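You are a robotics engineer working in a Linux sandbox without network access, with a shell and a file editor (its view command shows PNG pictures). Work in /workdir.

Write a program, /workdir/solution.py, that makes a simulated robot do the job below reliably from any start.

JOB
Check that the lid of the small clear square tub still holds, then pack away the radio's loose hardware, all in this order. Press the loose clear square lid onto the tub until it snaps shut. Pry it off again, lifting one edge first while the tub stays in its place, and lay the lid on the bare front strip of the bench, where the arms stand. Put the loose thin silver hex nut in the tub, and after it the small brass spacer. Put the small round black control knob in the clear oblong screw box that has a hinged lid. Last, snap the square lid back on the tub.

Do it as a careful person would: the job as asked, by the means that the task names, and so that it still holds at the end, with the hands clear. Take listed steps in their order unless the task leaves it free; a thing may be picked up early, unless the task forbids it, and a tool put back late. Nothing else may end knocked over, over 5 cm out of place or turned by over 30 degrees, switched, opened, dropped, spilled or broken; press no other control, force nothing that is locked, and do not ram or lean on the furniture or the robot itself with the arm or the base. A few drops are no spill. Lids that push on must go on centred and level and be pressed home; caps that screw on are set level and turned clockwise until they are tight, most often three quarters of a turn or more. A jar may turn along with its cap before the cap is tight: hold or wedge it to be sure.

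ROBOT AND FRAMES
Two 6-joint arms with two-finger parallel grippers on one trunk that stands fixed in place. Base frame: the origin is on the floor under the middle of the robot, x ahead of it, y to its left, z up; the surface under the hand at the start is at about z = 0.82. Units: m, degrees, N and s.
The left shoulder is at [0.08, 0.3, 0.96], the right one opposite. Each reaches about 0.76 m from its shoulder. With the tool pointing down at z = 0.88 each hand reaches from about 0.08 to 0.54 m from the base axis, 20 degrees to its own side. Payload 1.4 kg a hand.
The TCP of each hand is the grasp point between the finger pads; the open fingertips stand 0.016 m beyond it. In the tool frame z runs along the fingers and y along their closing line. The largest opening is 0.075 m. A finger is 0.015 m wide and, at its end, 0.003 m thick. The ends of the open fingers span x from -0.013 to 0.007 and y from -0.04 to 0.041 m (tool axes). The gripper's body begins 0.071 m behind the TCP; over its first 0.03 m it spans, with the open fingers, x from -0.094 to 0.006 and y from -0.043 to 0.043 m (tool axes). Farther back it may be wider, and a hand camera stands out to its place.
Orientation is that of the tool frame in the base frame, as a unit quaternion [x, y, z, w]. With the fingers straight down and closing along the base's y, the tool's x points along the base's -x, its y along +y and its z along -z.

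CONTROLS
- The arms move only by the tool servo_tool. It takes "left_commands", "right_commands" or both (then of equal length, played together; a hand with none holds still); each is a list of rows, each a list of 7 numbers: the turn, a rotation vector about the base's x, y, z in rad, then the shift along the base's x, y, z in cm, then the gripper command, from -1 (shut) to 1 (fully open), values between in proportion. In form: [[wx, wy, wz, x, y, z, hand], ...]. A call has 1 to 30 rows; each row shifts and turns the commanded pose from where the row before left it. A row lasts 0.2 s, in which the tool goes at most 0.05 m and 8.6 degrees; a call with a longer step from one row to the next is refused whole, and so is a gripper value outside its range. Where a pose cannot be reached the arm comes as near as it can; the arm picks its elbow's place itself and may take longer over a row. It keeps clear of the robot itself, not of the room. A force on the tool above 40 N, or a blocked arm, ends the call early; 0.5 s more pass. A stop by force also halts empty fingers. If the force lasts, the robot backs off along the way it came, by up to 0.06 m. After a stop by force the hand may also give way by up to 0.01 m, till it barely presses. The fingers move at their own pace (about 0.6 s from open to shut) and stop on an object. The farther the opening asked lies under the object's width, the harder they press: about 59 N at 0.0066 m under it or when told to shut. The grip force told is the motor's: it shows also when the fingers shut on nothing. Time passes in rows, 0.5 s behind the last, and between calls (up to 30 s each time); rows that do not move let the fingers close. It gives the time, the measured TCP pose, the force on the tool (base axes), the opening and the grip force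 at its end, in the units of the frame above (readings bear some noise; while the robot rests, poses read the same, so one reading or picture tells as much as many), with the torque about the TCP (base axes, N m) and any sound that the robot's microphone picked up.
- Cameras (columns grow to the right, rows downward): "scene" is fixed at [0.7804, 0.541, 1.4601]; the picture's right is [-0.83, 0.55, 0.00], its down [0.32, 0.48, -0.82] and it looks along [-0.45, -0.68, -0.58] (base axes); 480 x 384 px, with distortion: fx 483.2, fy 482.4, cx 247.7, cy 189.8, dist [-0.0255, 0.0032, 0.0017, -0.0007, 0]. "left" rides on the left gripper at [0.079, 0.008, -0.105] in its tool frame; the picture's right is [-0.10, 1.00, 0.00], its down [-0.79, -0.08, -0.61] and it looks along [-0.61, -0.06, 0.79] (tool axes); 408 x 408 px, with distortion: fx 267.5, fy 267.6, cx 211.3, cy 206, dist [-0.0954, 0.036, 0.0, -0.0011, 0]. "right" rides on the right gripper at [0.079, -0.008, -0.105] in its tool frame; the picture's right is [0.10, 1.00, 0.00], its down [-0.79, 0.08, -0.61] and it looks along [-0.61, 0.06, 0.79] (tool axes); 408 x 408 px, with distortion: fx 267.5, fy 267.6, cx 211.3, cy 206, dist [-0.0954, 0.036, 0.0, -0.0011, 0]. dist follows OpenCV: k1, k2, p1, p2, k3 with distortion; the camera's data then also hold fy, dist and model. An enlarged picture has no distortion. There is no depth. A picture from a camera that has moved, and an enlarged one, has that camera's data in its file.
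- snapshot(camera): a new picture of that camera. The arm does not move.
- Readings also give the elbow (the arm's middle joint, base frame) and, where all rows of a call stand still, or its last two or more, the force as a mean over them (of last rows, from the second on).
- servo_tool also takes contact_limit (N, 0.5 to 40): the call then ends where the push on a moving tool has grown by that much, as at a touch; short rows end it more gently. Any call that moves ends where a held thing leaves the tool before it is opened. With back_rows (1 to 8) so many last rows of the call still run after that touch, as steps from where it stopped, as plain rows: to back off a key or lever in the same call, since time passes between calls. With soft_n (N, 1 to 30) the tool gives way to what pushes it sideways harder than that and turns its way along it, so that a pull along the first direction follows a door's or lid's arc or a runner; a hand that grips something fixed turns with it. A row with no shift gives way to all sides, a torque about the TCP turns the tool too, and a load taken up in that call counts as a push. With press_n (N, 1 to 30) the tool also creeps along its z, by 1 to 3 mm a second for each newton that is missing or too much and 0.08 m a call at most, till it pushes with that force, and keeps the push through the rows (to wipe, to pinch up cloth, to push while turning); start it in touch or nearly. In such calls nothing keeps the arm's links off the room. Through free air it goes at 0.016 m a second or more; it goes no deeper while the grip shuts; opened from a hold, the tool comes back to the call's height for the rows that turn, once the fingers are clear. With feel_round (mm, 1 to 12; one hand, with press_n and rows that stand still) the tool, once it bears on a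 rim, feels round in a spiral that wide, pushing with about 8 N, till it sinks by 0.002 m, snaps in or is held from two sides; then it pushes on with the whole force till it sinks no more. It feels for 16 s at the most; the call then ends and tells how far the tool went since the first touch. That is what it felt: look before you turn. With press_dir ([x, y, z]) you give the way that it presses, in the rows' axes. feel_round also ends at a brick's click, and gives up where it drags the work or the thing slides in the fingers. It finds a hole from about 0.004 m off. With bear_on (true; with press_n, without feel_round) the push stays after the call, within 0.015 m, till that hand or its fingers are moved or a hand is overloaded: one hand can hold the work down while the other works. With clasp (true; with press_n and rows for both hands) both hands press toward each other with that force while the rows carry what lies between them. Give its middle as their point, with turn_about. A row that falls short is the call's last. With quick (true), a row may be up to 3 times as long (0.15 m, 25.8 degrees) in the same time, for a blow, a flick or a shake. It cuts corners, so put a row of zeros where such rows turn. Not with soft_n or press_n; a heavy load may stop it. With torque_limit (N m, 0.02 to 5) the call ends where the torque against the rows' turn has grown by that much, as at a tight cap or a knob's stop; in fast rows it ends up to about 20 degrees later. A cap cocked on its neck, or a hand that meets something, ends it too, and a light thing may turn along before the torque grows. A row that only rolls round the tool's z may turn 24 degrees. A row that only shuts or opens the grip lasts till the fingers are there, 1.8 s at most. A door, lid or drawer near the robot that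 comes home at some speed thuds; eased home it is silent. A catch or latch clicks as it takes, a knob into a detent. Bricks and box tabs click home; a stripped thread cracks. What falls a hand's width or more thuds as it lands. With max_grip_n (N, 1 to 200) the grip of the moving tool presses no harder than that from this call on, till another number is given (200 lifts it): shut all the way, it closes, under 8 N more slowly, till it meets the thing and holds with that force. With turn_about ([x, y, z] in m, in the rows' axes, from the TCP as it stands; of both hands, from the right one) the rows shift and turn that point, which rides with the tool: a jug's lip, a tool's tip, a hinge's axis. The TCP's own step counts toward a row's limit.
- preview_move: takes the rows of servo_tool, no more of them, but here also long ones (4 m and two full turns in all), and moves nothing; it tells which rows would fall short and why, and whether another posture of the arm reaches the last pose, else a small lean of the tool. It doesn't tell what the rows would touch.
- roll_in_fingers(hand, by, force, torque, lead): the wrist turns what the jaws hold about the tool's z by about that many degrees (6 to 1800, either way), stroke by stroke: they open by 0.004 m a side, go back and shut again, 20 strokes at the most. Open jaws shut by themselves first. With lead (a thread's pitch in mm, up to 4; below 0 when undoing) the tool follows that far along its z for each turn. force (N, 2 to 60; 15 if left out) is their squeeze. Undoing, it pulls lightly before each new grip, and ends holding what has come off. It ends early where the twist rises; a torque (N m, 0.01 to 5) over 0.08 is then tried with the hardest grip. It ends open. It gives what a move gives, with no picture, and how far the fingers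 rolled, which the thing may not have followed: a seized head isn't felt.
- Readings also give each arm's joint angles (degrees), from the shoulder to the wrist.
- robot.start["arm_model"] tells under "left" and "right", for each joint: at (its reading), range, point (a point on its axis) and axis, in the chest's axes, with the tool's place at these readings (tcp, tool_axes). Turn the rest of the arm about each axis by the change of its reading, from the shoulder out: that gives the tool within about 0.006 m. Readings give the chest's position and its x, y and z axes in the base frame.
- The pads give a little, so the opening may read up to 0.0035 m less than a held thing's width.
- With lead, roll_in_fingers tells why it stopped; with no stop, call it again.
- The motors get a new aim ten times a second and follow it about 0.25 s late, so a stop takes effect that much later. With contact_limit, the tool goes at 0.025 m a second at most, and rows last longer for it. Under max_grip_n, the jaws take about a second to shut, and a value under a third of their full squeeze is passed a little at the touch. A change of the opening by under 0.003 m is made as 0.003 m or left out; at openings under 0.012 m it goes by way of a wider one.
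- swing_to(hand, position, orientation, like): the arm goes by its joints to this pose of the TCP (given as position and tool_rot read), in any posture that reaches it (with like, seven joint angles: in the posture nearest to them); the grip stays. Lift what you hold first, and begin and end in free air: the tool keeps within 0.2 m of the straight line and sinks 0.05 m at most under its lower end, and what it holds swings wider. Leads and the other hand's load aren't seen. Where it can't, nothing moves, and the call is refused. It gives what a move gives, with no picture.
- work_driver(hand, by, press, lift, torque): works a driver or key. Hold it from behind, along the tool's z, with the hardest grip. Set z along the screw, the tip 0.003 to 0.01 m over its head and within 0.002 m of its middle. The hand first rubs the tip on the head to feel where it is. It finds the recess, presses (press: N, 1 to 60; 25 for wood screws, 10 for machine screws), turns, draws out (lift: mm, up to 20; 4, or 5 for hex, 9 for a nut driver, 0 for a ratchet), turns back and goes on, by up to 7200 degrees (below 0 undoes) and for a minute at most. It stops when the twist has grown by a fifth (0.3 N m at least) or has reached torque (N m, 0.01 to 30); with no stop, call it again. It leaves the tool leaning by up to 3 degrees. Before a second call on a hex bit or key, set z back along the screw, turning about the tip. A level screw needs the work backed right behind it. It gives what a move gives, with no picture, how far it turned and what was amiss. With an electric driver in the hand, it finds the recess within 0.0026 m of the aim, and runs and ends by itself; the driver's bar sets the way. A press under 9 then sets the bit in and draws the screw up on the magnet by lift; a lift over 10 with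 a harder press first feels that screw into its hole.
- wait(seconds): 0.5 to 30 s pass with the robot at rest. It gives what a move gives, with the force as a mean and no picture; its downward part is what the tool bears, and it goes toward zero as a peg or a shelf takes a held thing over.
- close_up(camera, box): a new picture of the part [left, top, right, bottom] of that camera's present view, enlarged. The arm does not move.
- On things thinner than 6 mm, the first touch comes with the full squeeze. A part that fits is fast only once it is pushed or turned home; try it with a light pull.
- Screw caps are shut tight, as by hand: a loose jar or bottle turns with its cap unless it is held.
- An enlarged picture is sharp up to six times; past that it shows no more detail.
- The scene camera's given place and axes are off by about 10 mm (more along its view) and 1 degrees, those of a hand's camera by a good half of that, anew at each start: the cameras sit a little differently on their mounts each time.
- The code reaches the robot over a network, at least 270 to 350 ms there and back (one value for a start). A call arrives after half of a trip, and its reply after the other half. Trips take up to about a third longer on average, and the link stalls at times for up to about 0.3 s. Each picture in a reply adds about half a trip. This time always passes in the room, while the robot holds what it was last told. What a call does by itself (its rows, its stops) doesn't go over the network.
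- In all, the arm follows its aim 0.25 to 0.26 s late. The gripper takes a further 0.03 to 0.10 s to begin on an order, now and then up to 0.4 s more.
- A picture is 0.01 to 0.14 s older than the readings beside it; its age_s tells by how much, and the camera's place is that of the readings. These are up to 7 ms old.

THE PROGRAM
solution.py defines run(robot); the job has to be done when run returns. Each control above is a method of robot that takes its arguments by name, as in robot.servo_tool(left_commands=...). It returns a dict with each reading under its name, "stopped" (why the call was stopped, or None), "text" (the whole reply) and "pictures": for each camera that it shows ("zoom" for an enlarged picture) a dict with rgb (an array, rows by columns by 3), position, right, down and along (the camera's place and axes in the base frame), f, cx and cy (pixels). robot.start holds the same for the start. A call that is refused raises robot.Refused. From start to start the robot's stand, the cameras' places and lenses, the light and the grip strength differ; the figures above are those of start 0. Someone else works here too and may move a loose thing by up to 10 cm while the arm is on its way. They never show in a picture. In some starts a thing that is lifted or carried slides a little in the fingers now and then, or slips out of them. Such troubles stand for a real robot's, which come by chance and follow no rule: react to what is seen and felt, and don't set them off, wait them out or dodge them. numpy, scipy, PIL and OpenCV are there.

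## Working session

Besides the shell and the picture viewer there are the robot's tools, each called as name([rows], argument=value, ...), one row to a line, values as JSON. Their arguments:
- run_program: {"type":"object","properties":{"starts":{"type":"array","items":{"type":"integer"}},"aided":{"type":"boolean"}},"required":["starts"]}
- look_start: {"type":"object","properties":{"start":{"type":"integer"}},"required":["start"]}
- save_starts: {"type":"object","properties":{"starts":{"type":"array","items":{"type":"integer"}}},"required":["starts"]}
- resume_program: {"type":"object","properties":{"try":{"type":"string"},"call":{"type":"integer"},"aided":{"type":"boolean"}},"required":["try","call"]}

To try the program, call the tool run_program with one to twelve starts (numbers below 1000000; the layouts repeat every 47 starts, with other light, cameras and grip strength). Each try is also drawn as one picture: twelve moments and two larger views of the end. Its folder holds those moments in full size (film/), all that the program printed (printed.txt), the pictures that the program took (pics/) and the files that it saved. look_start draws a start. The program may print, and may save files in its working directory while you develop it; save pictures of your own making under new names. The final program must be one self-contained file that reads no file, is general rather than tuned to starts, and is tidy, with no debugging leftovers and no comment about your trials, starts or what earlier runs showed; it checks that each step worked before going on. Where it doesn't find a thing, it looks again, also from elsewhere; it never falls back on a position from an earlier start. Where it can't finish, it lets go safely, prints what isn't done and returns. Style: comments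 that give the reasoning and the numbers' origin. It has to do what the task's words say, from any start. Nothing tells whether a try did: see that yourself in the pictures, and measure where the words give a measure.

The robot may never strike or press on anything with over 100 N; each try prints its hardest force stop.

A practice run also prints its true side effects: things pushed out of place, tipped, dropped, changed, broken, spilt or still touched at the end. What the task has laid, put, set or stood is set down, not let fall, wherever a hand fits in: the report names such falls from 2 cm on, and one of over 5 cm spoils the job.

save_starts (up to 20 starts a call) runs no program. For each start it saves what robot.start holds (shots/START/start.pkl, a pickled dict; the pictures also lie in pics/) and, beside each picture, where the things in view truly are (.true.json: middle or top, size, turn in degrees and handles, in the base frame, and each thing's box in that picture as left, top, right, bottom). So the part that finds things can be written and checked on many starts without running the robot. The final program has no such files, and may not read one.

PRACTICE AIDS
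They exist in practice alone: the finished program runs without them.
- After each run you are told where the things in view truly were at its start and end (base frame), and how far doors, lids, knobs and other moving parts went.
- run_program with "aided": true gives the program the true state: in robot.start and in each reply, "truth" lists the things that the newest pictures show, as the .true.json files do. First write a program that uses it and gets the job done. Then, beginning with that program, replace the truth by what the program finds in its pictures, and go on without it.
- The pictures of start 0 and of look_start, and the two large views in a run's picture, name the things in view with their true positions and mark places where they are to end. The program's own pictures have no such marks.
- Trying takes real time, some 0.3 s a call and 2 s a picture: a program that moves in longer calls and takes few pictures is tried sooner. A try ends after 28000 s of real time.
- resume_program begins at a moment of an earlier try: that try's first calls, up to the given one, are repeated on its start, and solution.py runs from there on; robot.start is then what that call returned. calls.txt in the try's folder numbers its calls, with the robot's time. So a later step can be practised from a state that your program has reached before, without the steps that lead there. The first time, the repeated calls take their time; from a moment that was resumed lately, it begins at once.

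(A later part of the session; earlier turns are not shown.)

```bash
cd /workdir; ls; wc -l src/*.py dev/*.py; cat mk.sh; cat src/0*.py; cat src/20_arms.py
```

```text
__pycache__
base0.py
dev
m0.png
m1.png
mk.sh
o9.txt
pics
runs
shots
solution.py
src
start0
tab.py
   201 src/10_views.py
   332 src/20_arms.py
   133 src/30_things.py
   110 src/31_parts.py
   100 src/35_room.py
   560 src/40_job.py
    79 dev/ba.py
    32 dev/carve.py
    17 dev/det.py
    21 dev/drop.py
    23 dev/fit.py
    17 dev/fit2.py
    21 dev/fric.py
    24 dev/grid.py
    45 dev/head.py
    40 dev/kin.py
    21 dev/load.py
   100 dev/log.py
    13 dev/mont.py
    13 dev/p1.py
    23 dev/p2.py
    22 dev/p3.py
    29 dev/p4.py
    10 dev/p5.py
    27 dev/pry_reach.py
    43 dev/reach.py
    41 dev/reach2.py
    24 dev/reach3.py
     5 dev/see.py
    32 dev/t1.py
    12 dev/t2.py
    61 dev/t3.py
    37 dev/t4.py
    29 dev/tips.py
    14 dev/tips2.py
  2311 total
#!/bin/bash
# mk.sh [dev settings]  -> dev build;   mk.sh final -> clean build
cd /workdir
if [ "$1" = final ]; then cat src/[0-4]*.py > solution.py; else cat src/[0-4]*.py dev/log.py > solution.py; echo "$1" >> solution.py; fi
python3 -m py_compile solution.py


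# ------------------------------------------------------------------ arms

OPEN = 0.075                 # the largest opening
TIP = 0.016                  # the fingertips stand this far beyond the TCP ...
TIP_HALF = 0.006             # ... and end in an edge that runs this far to either side along the tool's x
# How far each joint rests behind its command for friction, at the least; each arm learns its own.
DEAD_BAND = np.radians([0.2, 0.65, 0.35, 0.25, 0.2, 0.25])
STIFFNESS = np.array([80, 80, 80, 10, 10, 10.0])     # N m/rad, from pressing on the bench


def damped_solve(jacobian, step):
    return np.linalg.solve(jacobian.T @ jacobian + 1e-6 * np.eye(6), jacobian.T @ step)


class Link:
    """The connection to the robot, with its newest readings and what it has heard."""

    def __init__(self, robot):
        self.robot, self.readings, self.heard = robot, robot.start, ""

    def call(self, name, **arguments):
        reply = getattr(self.robot, name)(**arguments)
        if "left_position" in reply:
            self.readings = reply
        self.heard += str(reply.get("heard", "")) + " "
        return reply


class Kinematics:
    """One arm's chain as robot.start describes it. Angles are in rad."""

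    def __init__(self, model, chest):
        self.used = [i for i, axis in enumerate(model["axis"]) if any(axis)]
        self.at = np.radians(model["at"])[self.used]
        self.low, self.high = np.radians(model["range"])[self.used].T
        self.axes = np.array(model["axis"])[self.used]
        self.axes /= np.linalg.norm(self.axes, axis=1, keepdims=True)
        self.points = np.array(model["point"])[self.used] + chest
        self.tcp = np.array(model["tcp"]) + chest
        self.tool = Rotation.from_matrix(np.transpose(model["tool_axes"])).as_matrix()
        # The elbow is straight at 14 degrees; beyond, the arm would fold the other way.
        self.low[2] = np.radians(15)

    def forward(self, q):
        """The TCP, the tool's axes, and the Jacobian (rows: shift, then turn)."""
        R, t, axes, points = np.eye(3), np.zeros(3), [], []
        for axis, point, step in zip(self.axes, self.points, turn(self.axes * (q - self.at)[:, None])):
            axes.append(R @ axis)
            points.append(R @ point + t)
            R, t = R @ step, t + R @ (point - step @ point)
        tcp = R @ self.tcp + t
        return tcp, R @ self.tool, np.c_[np.cross(axes, tcp - np.array(points)), axes].T

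    def inverse(self, p, R, q=None):
        """Joint angles within the limits that give this pose, or None."""
        q = self.at if q is None else q
        for _ in range(60):
            here, axes, jacobian = self.forward(q)
            miss = np.r_[p - here, turn_between(axes, R)]
            if np.abs(miss).max() < 2e-5:
                return q
            step = damped_solve(jacobian, miss)
            q = np.clip(q + step / max(1, np.abs(step).max() / 0.3), self.low, self.high)
        return None

    def many(self, postures):
        """The TCP and the tool's axes for each row of joint angles."""
        R, t = np.eye(3), np.zeros(3)
        for axis, point, angles in zip(self.axes, self.points, (postures - self.at).T):
            step = turn(axis * angles[:, None])
            R, t = R @ step, t + (R @ (point - step @ point)[..., None])[..., 0]
        return R @ self.tcp + t, R @ self.tool


def find_fingertip(view, side):
    """Where the outline of an open finger ends, on the plane of the tips. `view` is in tool axes."""
    step = 0.0001
    grid = level_grid(np.array([0.004, side * 0.039, TIP]), 0.018, step)
    patch = view.sample(view.gray, grid)
    dark, light = np.percentile(patch, 4), np.percentile(patch[:, 200:], 60)
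    _, labels, stats, _ = cv2.connectedComponentsWithStats((blur(patch, 2) < (dark + light) / 2).astype(np.uint8))
    finger = labels == 1 + np.argmax(stats[1:, cv2.CC_STAT_AREA])
    end = np.flatnonzero(finger.sum(axis=0) >= 10)[-1]
    return grid[0, 0] + np.array([end, np.nonzero(finger[:, max(end - 20, 0):end + 1])[0].mean(), 0]) * step


class Arm:
    """One arm. All poses that go in and out are true ones over the bench map, not readings."""

    def __init__(self, name, link, bench):
        self.name, self.link, self.bench = name, link, bench
        self.side = 1 if name == "left" else -1
        self.chain = Kinematics(link.readings["arm_model"][name], np.array(link.readings["chest position"]))
        self.opening, self.load = OPEN, None
        self.wound = np.zeros(6)                     # how far the joints are wound up to push
        self.slack = np.zeros(6)                     # command minus reading of each joint
        self.leads = np.outer([-1, 1], DEAD_BAND)    # the slack at which it slides back, and on
        self.errors = []                             # (regressors, true minus read pose) at each picture
        self.weights, self.rest = np.zeros(15), np.zeros(6)
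        p, R = self.read()
        told_R, told_t = View(link.readings["pictures"][name]).told
        self.camera = R.T @ told_R, R.T @ (told_t - p)   # in tool axes

    # ---- readings

    def reading(self, what):
        return np.array(self.link.readings[f"{self.name}_{what}"], float)

    def read(self):
        return self.reading("position"), Rotation.from_quat(self.reading("tool_rot")).as_matrix()

    def joints(self):
        """The joint angles; they are told to 0.1 degrees only, so the finer pose refines them."""
        told = np.radians(self.reading("joint angles"))[self.chain.used]
        p, R = self.read()
        here, axes, jacobian = self.chain.forward(told)
        return told + damped_solve(jacobian, np.r_[p - here, turn_between(axes, R)])

    def gap(self):
        return float(self.reading("finger_gap"))

    def regressors(self, q):
        """How the true pose departs from the read one for: an offset in each joint, sag in the three
        that bear weight, a shift of the whole arm, and a turn of the hand. Scaled to likely sizes."""
        p, R, jacobian = self.chain.forward(q)
        weight_torque = np.r_[-UP, np.cross(R @ [-0.044, 0, -0.12], -UP)] @ jacobian
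        return np.c_[jacobian * 0.03, (jacobian * weight_torque)[:, 1:4] * 0.05,
                     np.eye(6, 3) * 0.01, np.r_[np.zeros((3, 3)), R] * 0.01]

    def error(self, q):
        return self.regressors(q) @ self.weights + self.rest

    def pose(self):
        p, R = self.read()
        error = self.error(self.joints())
        return p + error[:3], turn(error[3:]) @ R

    def pose_at(self, q):
        p, R, _ = self.chain.forward(q)
        error = self.error(q)
        return p + error[:3], turn(error[3:]) @ R

    def posture(self, p, R):
        """The joint angles at which the tool truly has this pose, or None."""
        q = self.joints()
        for _ in range(3):
            error = self.error(q)
            q = self.chain.inverse(p - error[:3], turn(-error[3:]) @ R, q)
            if q is None:
                break
        return q

    def room(self, p, R):
        """Degrees that the joint nearest to its end has left at this pose; -1 if out of reach."""
        q = self.posture(p, R)
        return -1 if q is None else np.degrees(np.minimum(q - self.chain.low, self.chain.high - q).min())

    # ---- pictures

    def snapshot(self):
        """A picture, posed by the readings as corrected so far."""
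        p, R = self.pose()
        picture = self.link.call("snapshot", camera=self.name)["pictures"][self.name]
        return View(picture, (R @ self.camera[0], p + R @ self.camera[1]))

    def look(self):
        """A picture, posed by the bench map where that can be done; the arm learns from it."""
        view = self.snapshot()
        view.located = self.bench.locate(view)
        if view.located:
            self.learn(view, self.joints(), *self.read())
        return view

    def zoom(self, view, centre, radius):
        """An enlarged picture around a point, from where `view` was just taken."""
        return zoom(self.link, self.name, view, centre, radius)

    def learn(self, view, q, read_p, read_R):
        """Refit the error model, and make it exact at the pose of this newest picture."""
        R = view.R @ self.camera[0].T
        error = np.r_[view.t - R @ self.camera[1] - read_p, turn_between(read_R, R)]
        self.errors.append((self.regressors(q), error))
        A, b = (np.concatenate([entry[k] / (POSE_NOISE[:, None] if k == 0 else POSE_NOISE)
                                for entry in self.errors]) for k in (0, 1))
        self.weights = np.linalg.solve(A.T @ A + np.eye(A.shape[1]), A.T @ b)
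        self.rest = error - self.regressors(q) @ self.weights

    def calibrate_camera(self):
        """Find where the camera truly sits on the hand, from the open fingertips in its picture."""
        view = self.snapshot()
        view.R, view.t = R, t = self.camera
        close = self.zoom(view, np.array([0.004, 0, TIP]), 0.062)
        seen = (np.array([find_fingertip(close, side) for side in (-1, 1)]) - t) @ R
        # The outline ends at this corner of a finger: the mean over many mounts of the camera.
        corners = np.array([[0.0066, side * (self.gap() / 2 + 0.0018), 0.014] for side in (-1, 1)])

        def misfit(x):
            local = (corners - t - x[3:]) @ turn(x[:3]) @ R
            return np.r_[(local[:, :2] / local[:, 2:] - seen[:, :2] / seen[:, 2:]).ravel() / 0.001,
                         x / np.repeat([0.006, 0.005], 3)]

        x = least_squares(misfit, np.zeros(6), x_scale=0.01).x
        self.camera = turn(x[:3]) @ R, t + x[3:]

    # ---- moves

    def command_after(self, steps):
        """The joint angles that will be commanded after these steps (shift in m, then turn in rad)."""
        q = self.joints() + self.slack
        p, R, _ = self.chain.forward(q)
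        for step in steps:
            p, R = p + step[:3], turn(step[3:]) @ R
        return self.chain.inverse(p, R, q)

    def rows(self, steps):
        grip = float(np.clip(2 * self.opening / OPEN - 1, -1, 1))
        return [[*map(float, step[3:]), *map(float, step[:3] * 100), grip] for step in steps]

    def steps_between(self, start, goal, count):
        """Steps of the tool that take all joints evenly from `start` to `goal`."""
        poses = [self.chain.forward(q)[:2] for q in np.linspace(start, goal, count + 1)]
        return np.array([np.r_[b[0] - a[0], turn_between(a[1], b[1])] for a, b in zip(poses, poses[1:])])

    def winding(self, force, point, torque=0):
        """Steps that add a force, acting at a point of the work, and a torque to what the arm exerts.

        The joints are springs. A command straight into the work would push mostly sideways and bend
        the soft wrist, so each joint is wound up by just the torque that is needed of it."""
        q = self.joints()
        wind = np.r_[force, np.cross(point - self.pose()[0], force) + torque] @ self.chain.forward(q)[2] / STIFFNESS
        wind += np.clip(self.take_up(wind, 0.6), -np.abs(wind), np.abs(wind))
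        self.wound += wind
        return self.steps_between(q + self.slack, q + self.slack + wind, 3)

    def unwinding(self):
        """Steps that take all pushes back."""
        command, wound, self.wound = self.joints() + self.slack, self.wound, np.zeros(6)
        return self.steps_between(command, command - wound, 6)

    def move(self, p, R, pace=0.02, by_joints=False, touching=False):
        """Go to a pose on a straight line or, for long ways, evenly in all joints.

        Friction holds each joint back, so the command leads it by as much as it did of late. A move
        through free air that still ends 5 mm off is made once more."""
        for _ in range(1 if touching else 2):
            start, goal = self.joints(), self.posture(p, R)
            if goal is None:
                raise Failed(f"the {self.name} arm cannot reach {np.round(p, 3)}")
            (here, axes, jacobian), (aim_p, aim_R, last_jacobian) = self.chain.forward(start), self.chain.forward(goal)
            way = np.r_[aim_p - here, turn_between(axes, aim_R)]
            count = int(max(np.linalg.norm(way[:3]) / pace, np.linalg.norm(way[3:]) / (4 * pace), 1) + 0.999)
            if by_joints:
                steps, ahead = self.steps_between(start, goal, count), goal - start
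            else:
                steps, ahead = np.tile(way / count, (count, 1)), damped_solve(last_jacobian, way)
            early = min(count, 2)
            steps[:early] += jacobian @ self.take_up(ahead, 1.0) / early
            play({self: steps})
            if not touching:
                self.learn_friction(ahead, self.joints() - start)
            if np.linalg.norm(self.miss(p, R)[:3]) < 0.005:
                break

    def learn_friction(self, ahead, moved):
        for lead, sign in zip(self.leads, (-1, 1)):
            slid = (sign * ahead > np.radians(0.7)) & (sign * moved > np.radians(0.7))
            lead += 0.5 * slid * (self.slack - lead)

    def take_up(self, ahead, share):
        """What each joint's command must gain before that joint starts to move towards `ahead`."""
        sign = np.sign(ahead) * (np.abs(ahead) > np.radians(0.05))
        middle, band = self.leads.mean(axis=0), np.maximum(np.diff(self.leads, axis=0)[0] / 2, DEAD_BAND / 2)
        return sign * np.maximum(share * band - sign * (self.slack - middle), 0)

    def miss(self, p, R):
        here, axes = self.pose()
        return np.r_[p - here, turn_between(axes, R)]

    def settle(self, p, R, flat=0.0005, high=0.0015, degrees=0.5, tries=12):
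        """Creep up on a nearby pose until within the tolerances; tells whether it got there.

        The joints stick and slip by a few tenths of a degree, at random, so this takes small steps
        that leave alone what is good enough already, and stops at the first good reading."""
        tolerance = np.r_[flat, flat, high, np.full(3, np.radians(degrees))]
        for _ in range(tries):
            miss = self.miss(p, R) / tolerance
            if np.abs(miss).max() < 1:
                return True
            jacobian = self.chain.forward(self.joints())[2]
            # Slack that friction does not explain means that the hand bears on something.
            if np.linalg.norm(jacobian[:3] @ (self.slack - np.clip(self.slack, *self.leads))) > 0.012:
                break
            scaled = jacobian / tolerance[:, None]
            # Joints with much friction are spared, and steps fall 30 % short: a slip overshoots.
            ahead = 0.7 * np.linalg.solve(scaled.T @ scaled + np.diag((DEAD_BAND / 4.4e-5) ** 2), scaled.T @ miss)
            play({self: [jacobian @ (ahead + self.take_up(ahead, 0.6))]})
        return np.abs(self.miss(p, R) / tolerance).max() < 1

    def grip(self, opening, **options):
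        self.opening = opening
        play({self: np.zeros((2, 6))}, **options)


def play(moves, **options):
    """Send the steps of one arm, or of both together, and keep account of each joint's slack."""
    commands = {arm: arm.command_after(steps) for arm, steps in moves.items()}
    link, count = next((arm.link, len(steps)) for arm, steps in moves.items())
    for first in range(0, count, 30):
        rows = {f"{arm.name}_commands": arm.rows(steps[first:first + 30]) for arm, steps in moves.items()}
        stopped = link.call("servo_tool", **rows, **options)["stopped"]
        if stopped:                                  # the command is then set to the reading
            for arm in moves:
                arm.slack, arm.wound = np.zeros(6), np.zeros(6)
            raise Failed(stopped)
    for arm, command in commands.items():
        arm.slack = np.zeros(6) if command is None else command - arm.joints()


POSE_NOISE = np.repeat([0.0005, 0.003], 3)       # what play in the joints leaves unexplained: m, rad


def zoom(link, camera, view, centre, radius):
    """An enlarged picture of the ball about `centre`, posed as `view`, the camera's present one."""
    height, width = view.gray.shape
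    u, v = view.project(centre)
    half = np.clip(view.K[0, 0] * radius / ((centre - view.t) @ view.R[:, 2]), height / 12, height / 2 - 1)
    wide = half * width / height
    u, v = np.clip(u, wide, width - 1 - wide), np.clip(v, half, height - 1 - half)
    box = [int(u - wide), int(v - half), int(u + wide), int(v + half)]
    return View(link.call("close_up", camera=camera, box=box)["pictures"]["zoom"], (view.R, view.t))cat: 'src/0*.py': No such file or directory
```

```bash
cd /workdir; cat src/40_job.py
```

```text
# ------------------------------------------------------------------ the job

# Where the left hand looks from (x, y, lean), 0.13 m over the bench; the right hand mirrors them.
# Together they see all that the hands can reach, and each shares speckle with its neighbours.
LOOKOUTS = [(0.36, 0.28, 0), (0.29, 0.27, 0), (0.29, 0.10, 0), (0.40, 0.10, 10), (0.48, 0.11, 22), (0.47, 0.27, 15)]
HOVER = 0.045                # of the fingertips over the bench: above the tub, with the bench in clear view
SHUT_HEIGHT = 0.0252         # of the tub with its lid snapped on; a loose lid lies 3 mm higher
TRIES = 4                    # of each step


def lookouts(arm):
    return [(np.array([x, y * arm.side, 0.95]), tool_axes(0, lean)) for x, y, lean in LOOKOUTS]


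def hover(point, R, height=HOVER):
    """A TCP over a point, and a little past it so that the fingers do not hide what lies there."""
    return pinch(point + UP * height + np.cross(R[:, 1], UP) * 0.015, R)


def pry_grips(shut, along, edge):
    """The poses of the hand that lifts the lid's edge towards `edge`, and of the one that holds the tub.

    They come from the two ends of `along`, leaning 45 degrees, which leaves 9 mm between their
    bodies. The lifter's tips end 2 mm under the lid's skirt. The lid overhangs the tub, so the holder
    is rolled by 15 degrees: one pad takes the wall low down under the edge that is to rise, the
    other the opposite side at the lid's height."""
    corner = np.array([TIP_HALF, 0, TIP])
    lifter = tool_axes(heading(-along), 45)
    holder = turn(np.cross(UP, edge) * np.radians(15)) @ tool_axes(heading(along), 45)
    low, high = edge * 0.03 + UP * 0.005, -edge * 0.0315 + UP * 0.0245
    middle = low - holder[:, 1] * ((low - high) @ holder[:, 1]) / 2
    return ((shut.foot + along * 0.021 + UP * 0.0185 - lifter @ corner, lifter),
            (shut.foot - along * 0.016 + middle - holder @ corner, holder))


class Load:
    """A thing in a hand: where its foot is and how it is turned, in tool axes."""

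    def __init__(self, thing, arm, foot, axes):
        p, R = arm.pose()
        self.thing, self.foot, self.axes = thing, R.T @ (foot - p), R.T @ axes

    def pose_for(self, foot, yaw):
        """The tool's pose that has the thing level at this place."""
        R = about("z", yaw) @ self.axes.T
        return foot - R @ self.foot, R

    def points(self):
        return self.foot + np.array(list(product((-0.5, 0, 0.5), (-0.5, 0, 0.5), [0]))) * self.thing.size @ self.axes.T


class Job:
    def __init__(self, link):
        self.link, self.bench = link, BenchMap()
        self.arms = [Arm(name, link, self.bench) for name in ("left", "right")]
        self.parked = {arm: False for arm in self.arms}
        square = range(0, 360, 90)
        self.tub = Thing("tub", (0.06, 0.06, TUB_HEIGHT), TUB_HEIGHT, TUB_RIM.find, 0.55)
        self.shut = Thing("shut tub", (0.063, 0.063, SHUT_HEIGHT), SHUT_HEIGHT, LID_FACE.find, 0.65)
        self.lid = Thing("lid", (0.063, 0.063, LID_HEIGHT), LID_HEIGHT, LID_FACE.find, 0.8, [(a, 0.063) for a in square])
        self.nut = Thing("nut", (0.016, 0.016, 0.002), 0.002, find_nut, 0.6, [(a, 0.014) for a in range(0, 360, 60)])
        self.spacer = Thing("spacer", (0.02, 0.006, 0.006), 0.003, find_spacer, 0.76,
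                            [(a, 0.02 if a % 180 else 0.006) for a in square])
        self.knob = Thing("knob", (0.017, 0.017, 0.014), 0.007, find_knob, 0.78, [(a, 0.017) for a in range(0, 360, 20)])
        self.box = Thing("screw box", (0.081, 0.057, BOX_HEIGHT), BOX_HEIGHT, BOX_RIM.find, 0.5)
        self.loose = [self.tub, self.lid, self.nut, self.spacer, self.knob]
        self.clutter = self.scene = self.front = None
        self.snapped = False
        self.taken = []                              # places on the tub's floor, in its own axes

    # ---- looking

    def survey(self):
        """Map the bench, learn how the arms' readings err, and find everything."""
        shots = []
        for arm in self.arms:
            arm.grip(OPEN)
            for number, pose in enumerate(lookouts(arm)):
                self.go(arm, *pose)
                if number == 0:
                    arm.calibrate_camera()
                shots.append((arm, pose, arm.snapshot(), arm.joints(), *arm.read()))
            self.park(arm)
        views = [shot[2] for shot in shots]
        self.bench.build(views)
        shots = [shot for shot in shots if any(frame.view is shot[2] for frame in self.bench.frames)]
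        views = [shot[2] for shot in shots]

        # The map's scale comes from the readings, to 1.5 %. The tub's size in a sharp picture mends it.
        seen, (arm, pose, *_) = max(((self.tub.spot(shot[2]), shot) for shot in shots), key=lambda pair: pair[0].score)
        self.learn_from(shots)
        self.go(arm, *pose)
        view = arm.look()
        seen = self.tub.spot(arm.zoom(view, seen.centre, 0.05), seen.centre, 0.01)
        if view.located and seen.score > 0.8:
            self.bench.rescale(1 - seen.rise[2] / (view.t[2] - seen.centre[2]), np.r_[seen.centre[:2], BENCH])
            self.learn_from(shots)
        self.park(arm)

        self.locate_scene_camera()
        for thing in self.loose:
            if not thing.accept(max((thing.spot(view) for view in views), key=lambda seen: seen.score)):
                self.find(thing)
        behind = [self.scene_view([0.7, y, BENCH]) for y in (0, -0.18, 0.18)]
        if not self.box.accept(max((self.box.spot(view) for view in behind), key=lambda seen: seen.score)):
            self.find(self.box)
        self.clutter = Clutter(views + behind + [self.scene], self.loose)
        self.front = np.percentile(self.bench.shared[:, 0], 0.5)

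    def learn_from(self, shots):
        for arm in self.arms:
            arm.errors = []
        for arm, _, *sight in shots:
            arm.learn(*sight)

    def locate_scene_camera(self):
        self.scene = View(self.link.call("snapshot", camera="scene")["pictures"]["scene"])
        for y in (0, -0.12, 0.12):
            view = zoom(self.link, "scene", self.scene, np.array([0.45, y, BENCH]), 0.1)
            if self.bench.locate(view):
                self.scene.R, self.scene.t = view.R, view.t
                return

    def scene_view(self, centre, radius=0.13):
        return zoom(self.link, "scene", self.scene, np.array(centre), radius)

    def watch(self, arm, thing):
        """Look for a thing with a hand's camera: closely where it was, else all over the picture."""
        view = arm.look()
        if thing.seen:
            close = arm.zoom(view, thing.seen.centre, thing.size[0] * 0.65 + 0.015)
            if thing.accept(thing.spot(close, thing.seen.centre, 0.015)):
                if not view.located:                 # then its size tells the camera's height
                    arm.rest[:3] -= thing.seen.rise
                return True
        return thing.accept(thing.spot(view))

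    def find(self, thing):
        """Look for a thing that is not where it was: with the scene camera, then from all lookouts."""
        last = thing.foot if thing.seen else np.array([0.45, 0, BENCH])
        if thing.accept(thing.spot(self.scene_view(last), last)):
            return
        places = [(arm, p, R) for arm in self.arms for p, R in lookouts(arm)]
        for arm, p, R in sorted(places, key=lambda place: np.linalg.norm(place[1] - last)):
            self.travel(arm, p, R)
            if self.watch(arm, thing):
                return
        raise Failed(f"the {thing.name} is nowhere to be seen")

    def still_there(self, arm, thing):
        """Look at a thing from above it; if it has gone elsewhere, find it, and say no."""
        before = thing.seen
        if not self.watch(arm, thing):
            self.find(thing)
            return False
        return np.linalg.norm(thing.seen.centre - before.centre) < 0.012

    # ---- moving

    def clearance(self, points, skip=()):
        held = [arm.load.thing for arm in self.arms if arm.load]
        distances = [thing.distance(points) for thing in self.loose if thing.seen and thing not in [*skip, *held]]
        return np.min(distances + [self.clutter.distance(points) if self.clutter else points[:, 2] - BENCH - 0.05])

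    def rate(self, arm, p, R, gap, skip=()):
        """How good a pose is for work: up to 1 each for room in the joints and about the hand."""
        room = arm.room(p, R)
        if room > 2:
            room = min(room, arm.room(hover(p, R), R))
        if room <= 2:
            return -np.inf
        return min(room / 20, 1) + min(self.clearance(hand_points(gap) @ R.T + p, skip) / 0.012, 1)

    def go(self, arm, p, R):
        self.parked[arm] = False
        arm.move(p, R, pace=0.03, by_joints=True)

    def travel(self, arm, p, R, alone=True):
        """Go up, across at the lowest height that clears everything, and down to a pose."""
        for other in self.arms:
            if alone and other is not arm:
                self.park(other)
        body = np.r_[hand_points(arm.gap()), arm.load.points() if arm.load else np.zeros((0, 3))]
        for height in (0.035, 0.05, 0.07, 0.1):
            ends = [(place + UP * max(0, BENCH + height - place[2] - (body @ axes[2]).min()), axes)
                    for place, axes in (arm.pose(), (p, R))]
            postures = [arm.posture(*end) for end in ends]
            if any(q is None for q in postures):
                continue
            swept = np.concatenate([body @ axes.T + place for place, axes in map(arm.pose_at, np.linspace(*postures, 15))])
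            if min(self.clearance(swept), swept[:, 2].min() - BENCH - 0.01) > 0.01:
                break
        if ends[0][0][2] > arm.pose()[0][2] + 0.001:
            arm.move(*ends[0], pace=0.015)
        self.go(arm, *ends[1])
        if ends[1][0][2] > p[2]:
            arm.move(p, R, pace=0.015)
        self.check_load(arm)

    def park(self, arm):
        """Out of the other arm's way and out of the scene camera's sight of the work."""
        if not self.parked[arm]:
            self.travel(arm, np.array([0.3, 0.36 * arm.side, 0.95]), tool_axes(), alone=False)
            self.parked[arm] = True

    # ---- holding

    def check_load(self, arm):
        if arm.load and arm.gap() < arm.load.thing.size[1] * 0.9 - 0.003:
            raise Failed(f"the {arm.load.thing.name} has slipped out of the fingers")

    def release(self, arm, opening):
        """Open the fingers; the thing is then taken to lie under them."""
        if arm.load:
            p, R = arm.pose()
            thing, place = arm.load.thing, p + R @ arm.load.foot
            thing.seen = Seen([*place[:2], thing.level], heading(R @ arm.load.axes[:, 0]))
        arm.load = None
        arm.grip(min(opening, OPEN))

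    def choose_grip(self, thing, arms, leans, goals):
        """The arm, the hand's axes and the width that serve best both here and at one of the goals."""
        options = []
        for arm, lean in product(arms, leans):
            there = goals(arm, lean)
            for angle, width in thing.grips if there > -np.inf else ():
                R = tool_axes(thing.seen.yaw + angle, lean)
                here = self.rate(arm, pinch(thing.foot, R), R, min(width + 0.014, OPEN), [thing])
                # Among equals: the lean named first, the narrower grip, the nearer arm.
                liking = -0.005 * abs(lean - leans[0]) - 5 * width + 0.3 * arm.side * thing.foot[1]
                options.append((here + there + liking, arm, angle, lean, width))
        if not options or max(option[0] for option in options) == -np.inf:
            raise Failed(f"no hand can take the {thing.name} and bring it to its place")
        return max(options, key=lambda option: option[0])[1:]

    def pick(self, thing, leans, goals, arms=None, above=-0.005, force=20):
        """Take a thing from the bench with the fingertips this far above it. A command below the bench
        presses them on it with 2 N or so, which a flat thing needs. Returns the arm."""
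        for _ in range(TRIES):
            arm, angle, lean, width = self.choose_grip(thing, arms or self.arms, leans, goals)
            yaw = thing.seen.yaw + angle
            arm.grip(OPEN)
            self.travel(arm, hover(thing.foot, tool_axes(yaw, lean)), tool_axes(yaw, lean))
            if self.still_there(arm, thing):
                break
        else:
            raise Failed(f"the {thing.name} cannot be made out from close by")
        if self.tub.holds(thing.foot):
            raise Failed(f"the {thing.name} lies in the tub")
        R = tool_axes(nearest_angle(thing.seen.yaw, yaw, 360 / len(thing.grips)), lean)
        arm.grip(min(width + 0.014, OPEN))
        near = pinch(thing.foot + UP * max(above, 0.004), R)
        arm.move(near + UP * 0.015, R)
        arm.move(near, R, pace=0.006)
        arm.settle(near, R, flat=0.001, degrees=0.7)
        if np.linalg.norm(arm.miss(near, R)[:3]) > 0.004:
            raise Failed(f"something keeps the fingers from the {thing.name}")
        if above < 0:
            arm.move(pinch(thing.foot + UP * above, R), R, pace=0.003, touching=True)
        arm.grip(0.0, max_grip_n=force)
        if not width - 0.0035 < arm.gap() < width + 0.004:
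            raise Failed(f"the fingers have not caught the {thing.name}")
        arm.load = Load(thing, arm, thing.foot, thing.seen.axes())
        arm.load.foot[1] = 0                         # the closing fingers centre it
        return arm

    def lay_down(self, arm):
        """Lay what a hand holds on a free place of the bench's bare front strip."""
        load, (here, axes) = arm.load, arm.pose()
        yaw, options = heading(axes @ load.axes[:, 0]), []
        for back, y, swing in product((0.085, 0.11), np.arange(-0.24, 0.25, 0.04), (0, -20, 20)):
            foot = np.array([self.front + back, y, BENCH])
            p, R = load.pose_for(foot + UP * 0.001, yaw + swing)
            p = p + UP * max(0, pinch(foot + UP * 0.001, R)[2] - p[2])       # the tips may stand out below it
            # 0.08 m from all else leaves room for the open fingers, and for two hands at the tub.
            free = min(self.clearance(np.array([foot + UP * 0.002])) / 0.08, 1)
            score = self.rate(arm, p, R, OPEN) + 2 * free - np.linalg.norm(p - here) - 8 * back - 0.003 * abs(swing)
            options.append((score, p, R))
        _, p, R = max(options, key=lambda option: option[0])
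        self.travel(arm, p + UP * 0.015, R)
        arm.look()
        arm.move(p, R, pace=0.005, touching=True)
        self.release(arm, arm.gap() + 0.012)
        arm.move(p + UP * HOVER, R)

    def let_go(self):
        """Bring both hands to rest, empty and clear of everything, from whatever they were doing."""
        for arm in self.arms:
            if arm.wound.any():
                play({arm: arm.unwinding()})
            if arm.load and arm.gap() < arm.load.thing.size[1] * 0.9 - 0.003:
                self.release(arm, 0.012)
            elif not arm.load and arm.opening == 0:
                arm.grip(min(arm.gap() + 0.012, OPEN))
        for arm in sorted(self.arms, key=lambda arm: bool(arm.load)):
            if arm.load:
                self.lay_down(arm)
            self.park(arm)
            arm.grip(OPEN)

    # ---- the steps

    def lid_rating(self, arm, lean):
        """How well a hand at this lean could bring the lid to the tub."""
        point = self.tub.foot + UP * TUB_HEIGHT
        return max(self.rate(arm, pinch(point, R), R, OPEN, [self.tub])
                   for R in (tool_axes(self.tub.seen.yaw + yaw, lean) for yaw in range(0, 360, 90)))

    def way_into_tub(self, arm, lean):
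        """The best rating, and the hand's axes, for reaching into the tub. Square to its walls, the
        fingers have most room."""
        options = []
        for yaw in range(0, 360, 15):
            R = tool_axes(self.tub.seen.yaw + yaw, lean)
            rating = self.rate(arm, pinch(self.tub.foot + UP * 0.004, R), R, 0.025, [self.tub])
            options.append((rating - abs(nearest_angle(yaw, 0, 90)) / 60, R))
        return max(options, key=lambda option: option[0])

    def place_in_tub(self, R, gap):
        """The TCP for letting go over the tub's floor: fingers clear of the walls, parts apart."""
        axes, options = self.tub.seen.axes(), []
        for offset in product(np.arange(-0.012, 0.013, 0.003), repeat=2):
            # The floor is 1 mm thick and the hand comes to rest within 1.5 mm: 2 mm of fall are left.
            p = pinch(self.tub.foot + axes[:, :2] @ offset + UP * 0.0035, R)
            points = (hand_points(gap) @ R.T + p - self.tub.foot) @ axes
            free = 0.029 - np.abs(points[points[:, 2] < TUB_HEIGHT + 0.003, :2]).max()
            apart = min(np.linalg.norm(np.subtract(offset, other)) for other in self.taken or [(0, 0)])
            options.append((3 * min(free, 0.006) + apart, p, offset))
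        return max(options, key=lambda option: option[0])[1:]

    def close_tub(self):
        """Take the lid and press it on the tub till it snaps."""
        if not self.snapped:
            arm = self.pick(self.lid, (25, 15, 35), self.lid_rating, force=40)
            for _ in range(3):
                if self.press_on(arm):
                    break
            else:
                raise Failed("the lid does not snap on")
            self.snapped = True
            self.release(arm, OPEN)
            p, R = arm.pose()
            arm.move(hover(self.tub.foot + UP * TUB_HEIGHT, R, 0.035), R)
            self.shut.seen = Seen(self.tub.foot + UP * SHUT_HEIGHT, self.tub.seen.yaw)
            self.watch(arm, self.shut)

    def measure_lid(self, arm, view):
        """Bring the lid's pose in the hand up to date."""
        (p, R), load = arm.pose(), arm.load
        axes = R @ load.axes
        top = p + R @ load.foot + axes[:, 2] * LID_HEIGHT
        close = arm.zoom(view, top, 0.052)
        fit = fit_tilted_lid(close, top, axes, R[:, 1])
        if fit is None:
            raise Failed("the lid sits askew in the fingers")
        arm.load = Load(self.lid, arm, fit[0] - fit[1][:, 2] * LID_HEIGHT, fit[1])
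        return close

    def press_on(self, arm):
        """Centre the held lid over the tub and press. Tells whether it snapped."""
        def above(height):
            return arm.load.pose_for(self.tub.foot + UP * (TUB_HEIGHT + height), nearest_angle(self.tub.seen.yaw, yaw, 90))

        for _ in range(TRIES):
            yaw = max(self.tub.seen.yaw + np.arange(0, 360, 90),
                      key=lambda yaw: self.rate(arm, *arm.load.pose_for(self.tub.foot + UP * TUB_HEIGHT, yaw), OPEN, [self.tub]))
            p, R = above(0.025)
            self.travel(arm, p + np.cross(R[:, 1], UP) * 0.015, R)
            if self.still_there(arm, self.tub):
                break
        else:
            raise Failed("the tub cannot be made out from close by")
        # From here the tub's rim shows through the lid, so one picture measures both.
        arm.move(*above(0.012), pace=0.01)
        close = self.measure_lid(arm, arm.look())
        seen = self.tub.spot(close, self.tub.foot, 0.004)
        if seen.score > 0.7:
            self.tub.seen = seen
        arm.move(*above(0.002), pace=0.004)
        arm.settle(*above(0.002))
        arm.settle(*above(-0.0005), high=0.001)
        # It takes 12 to 16 N; a lid that has not snapped at twice that stands on the rim.
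        self.link.heard = ""
        for _ in range(7):
            snapped = "snap" in self.link.heard
            play({arm: arm.winding(-UP * 4, self.tub.foot + UP * TUB_HEIGHT)})
            if snapped or arm.pose()[0][2] < above(-0.022)[0][2]:
                break
        snapped = "snap" in self.link.heard
        play({arm: arm.unwinding()})
        return snapped

    def open_tub(self):
        """Pry the lid off and lay it on the front strip."""
        if self.snapped:
            arm = self.pry()
        else:
            arm = self.pick(self.lid, (25, 15, 35), lambda arm, lean: 0, force=40)
        self.lay_down(arm)
        self.check_on_bench(arm, self.lid)

    def check_on_bench(self, arm, thing):
        R = tool_axes(heading(np.cross(arm.pose()[1][:, 1], UP)), 25)
        self.travel(arm, hover(thing.foot, R), R)
        if not self.watch(arm, thing):
            self.find(thing)
        if thing.foot[0] > self.front + 0.15:
            raise Failed(f"the {thing.name} does not lie on the front strip")

    def pry(self):
        """One hand holds the tub while the other rolls the lid up about one edge. Returns the latter."""
        def grips():
            axes = about("z", nearest_angle(self.shut.seen.yaw, yaw, 90))
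            return pry_grips(self.shut, axes[:, 0], axes[:, 1] * side)

        options = []
        for yaw, side, (lifter, holder) in product(nearest_angle(self.shut.seen.yaw, 90, 90) + np.array([0, 180]), (-1, 1),
                                                   (self.arms, self.arms[::-1])):
            score = min(self.rate(arm, *pose, OPEN, [self.tub, self.lid]) for arm, pose in zip((lifter, holder), grips()))
            options.append((score + 0.05 * lifter.side, yaw, side, lifter, holder))
        score, yaw, side, lifter, holder = max(options, key=lambda option: option[0])
        if score == -np.inf:
            raise Failed("the two hands cannot both reach the tub")
        # Each hand goes by its own sight of the lid, in which its own errors cancel.
        poses = []
        for number, arm in enumerate((lifter, holder)):
            p, R = grips()[number]
            self.travel(arm, p + UP * 0.055 - np.cross(R[:, 1], UP) * 0.02, R, alone=arm is lifter)
            there = self.still_there(arm, self.shut)
            self.tub.seen = Seen(self.shut.foot + UP * TUB_HEIGHT, self.shut.seen.yaw)
            if not there:
                raise Failed("the tub has been moved")
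            poses.append(grips()[number])
        for arm, (p, R) in zip((lifter, holder), poses):
            arm.move(p - R[:, 2] * 0.025, R)
            arm.move(p, R, pace=0.008)
            arm.settle(p, R, flat=0.001, high=0.001, degrees=1)
        # The lifter shuts first: the holder's slanted grip would tip a tub that stands free.
        lifter.grip(0.0, max_grip_n=200)
        holder.grip(0.0, max_grip_n=35)
        if min(lifter.gap(), holder.gap()) < 0.055:
            raise Failed("the fingers have not caught the tub")
        load = Load(self.lid, lifter, self.shut.foot + UP * (SHUT_HEIGHT - LID_HEIGHT), self.shut.seen.axes())
        along, edge, _ = about("z", nearest_angle(self.shut.seen.yaw, yaw, 90)).T * [[1], [side], [1]]
        rim, axis = self.shut.foot + UP * TUB_HEIGHT, np.cross(edge, UP)
        # Equal and opposite twists leave the tub where it is. The lid lets go at about 1.2 N m;
        # if it has not at 1.4, its edge is pulled as well.
        self.link.heard = ""
        for step in range(10):
            pull, twist = (UP * 3, axis * 0.05) if step > 6 else (UP * 0, axis * 0.2)
            play({holder: holder.winding(-pull, rim + edge * 0.03, -twist),
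                  lifter: lifter.winding(pull, rim + edge * 0.03, twist)})
            if "pop" in self.link.heard:
                break
        else:
            raise Failed("the lid does not come off")
        self.snapped, lifter.load = False, load
        # While both unwind, the lid swings up by 18 degrees about the edge that is still on the rim.
        spin, lever = axis * np.radians(18), lifter.pose()[0] - rim + edge * 0.03
        swing = np.r_[turn(spin) @ lever - lever + UP * 0.003, spin]
        play({holder: holder.unwinding(), lifter: lifter.unwinding() + swing / 6})
        p, R = lifter.pose()
        lifter.move(p + UP * 0.02 + along * 0.005, R, pace=0.007)
        holder.grip(OPEN)
        p, R = holder.pose()
        holder.move(p - R[:, 2] * 0.04, R, pace=0.01)
        return lifter

    def pack(self, part):
        """Put a small part on the tub's floor."""
        if not self.tub.holds(part.foot):
            arm = self.pick(part, (10, 0, 20, 30, 40), lambda arm, lean: self.way_into_tub(arm, lean)[0])
            lean, opening = np.degrees(np.arccos(-arm.pose()[1][2, 2])), max(arm.gap() + 0.007, 0.013)
            for _ in range(TRIES):
                R = self.way_into_tub(arm, lean)[1]
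                self.travel(arm, hover(self.tub.foot, R), R)
                if self.still_there(arm, self.tub):
                    break
            else:
                raise Failed("the tub cannot be made out from close by")
            p, offset = self.place_in_tub(R, opening)
            arm.move(p + UP * 0.03, R)
            arm.settle(p + UP * 0.03, R, flat=0.002, high=0.004, degrees=2)
            arm.move(p, R, pace=0.006, touching=True)
            arm.settle(p, R, flat=0.003, high=0.002, degrees=2, tries=3)
            self.check_load(arm)
            self.release(arm, opening)
            arm.move(p + UP * HOVER, R, pace=0.01)
            arm.move(hover(self.tub.foot, R, 0.055), R)
            arm.grip(OPEN)
            self.still_there(arm, self.tub)
            if not self.watch(arm, part):
                self.find(part)
            if not self.tub.holds(part.foot):
                raise Failed(f"the {part.name} has not landed in the tub")
            self.taken.append(offset)
        self.loose.remove(part)

    def pack_knob(self):
        """Put the knob in the screw box, from as low as the hand can get."""
        knob, box = self.knob, self.box
        plans = [(plan_drop(arm, np.array([0, 0, 0.012]), box, self.clutter), arm) for arm in self.arms]
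        reach = {arm: -40 * plan[2] for plan, arm in plans if plan and plan[2] < 0.05}
        # Held by its upper part, it stands out beyond the tips, which adds to the reach.
        arm = self.pick(knob, (25, 15, 35, 45), lambda arm, lean: reach[arm], list(reach), above=0.004)
        plan = plan_drop(arm, arm.load.foot + arm.load.axes[:, 2] * 0.007, box, self.clutter)
        if plan is None:
            raise Failed("the screw box is out of reach")
        p, R, _ = plan
        self.travel(arm, p + UP * 0.05, R)
        arm.move(p + UP * 0.012, R, pace=0.008)
        arm.settle(p + UP * 0.012, R, flat=0.002, high=0.003, degrees=1, tries=4)
        arm.move(p, R, pace=0.004)
        arm.settle(p, R, flat=0.002, degrees=1, tries=4)
        self.check_load(arm)
        self.release(arm, 0.027)
        arm.move(p + UP * 0.06, R, pace=0.01)
        self.park(arm)
        seen = knob.spot(self.scene_view(box.foot, 0.06), box.foot, 0.04)
        if seen.score < 0.5 or not box.holds(seen.centre):
            raise Failed("the knob has not landed in the screw box")
        self.loose.remove(knob)

    def steps(self):
        return [("look over the bench", self.survey),
                ("snap the lid on the tub", self.close_tub),
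                ("pry the lid off and lay it on the front strip", self.open_tub),
                ("put the nut in the tub", lambda: self.pack(self.nut)),
                ("put the spacer in the tub", lambda: self.pack(self.spacer)),
                ("put the knob in the screw box", self.pack_knob),
                ("snap the lid back on the tub", self.close_tub)]

    def attempt(self, name, step):
        """Do a step, beginning anew after each mishap. Tells whether it got done."""
        for _ in range(TRIES):
            try:
                step()
                return True
            except (Failed, self.link.robot.Refused) as trouble:
                print(f"Trouble while trying to {name}: {trouble}.")
                self.come_to_rest()
        return False

    def come_to_rest(self):
        for _ in range(2):                           # a thing may slip while it is being laid down
            try:
                return self.let_go()
            except (Failed, self.link.robot.Refused) as trouble:
                print(f"Trouble while letting go: {trouble}.")


def run(robot):
    job = Job(Link(robot))
    steps = job.steps()
    while steps and job.attempt(*steps[0]):
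        steps.pop(0)
    job.come_to_rest()
    print("Not done: " + "; ".join(name for name, _ in steps) + "." if steps else "All done.")
```

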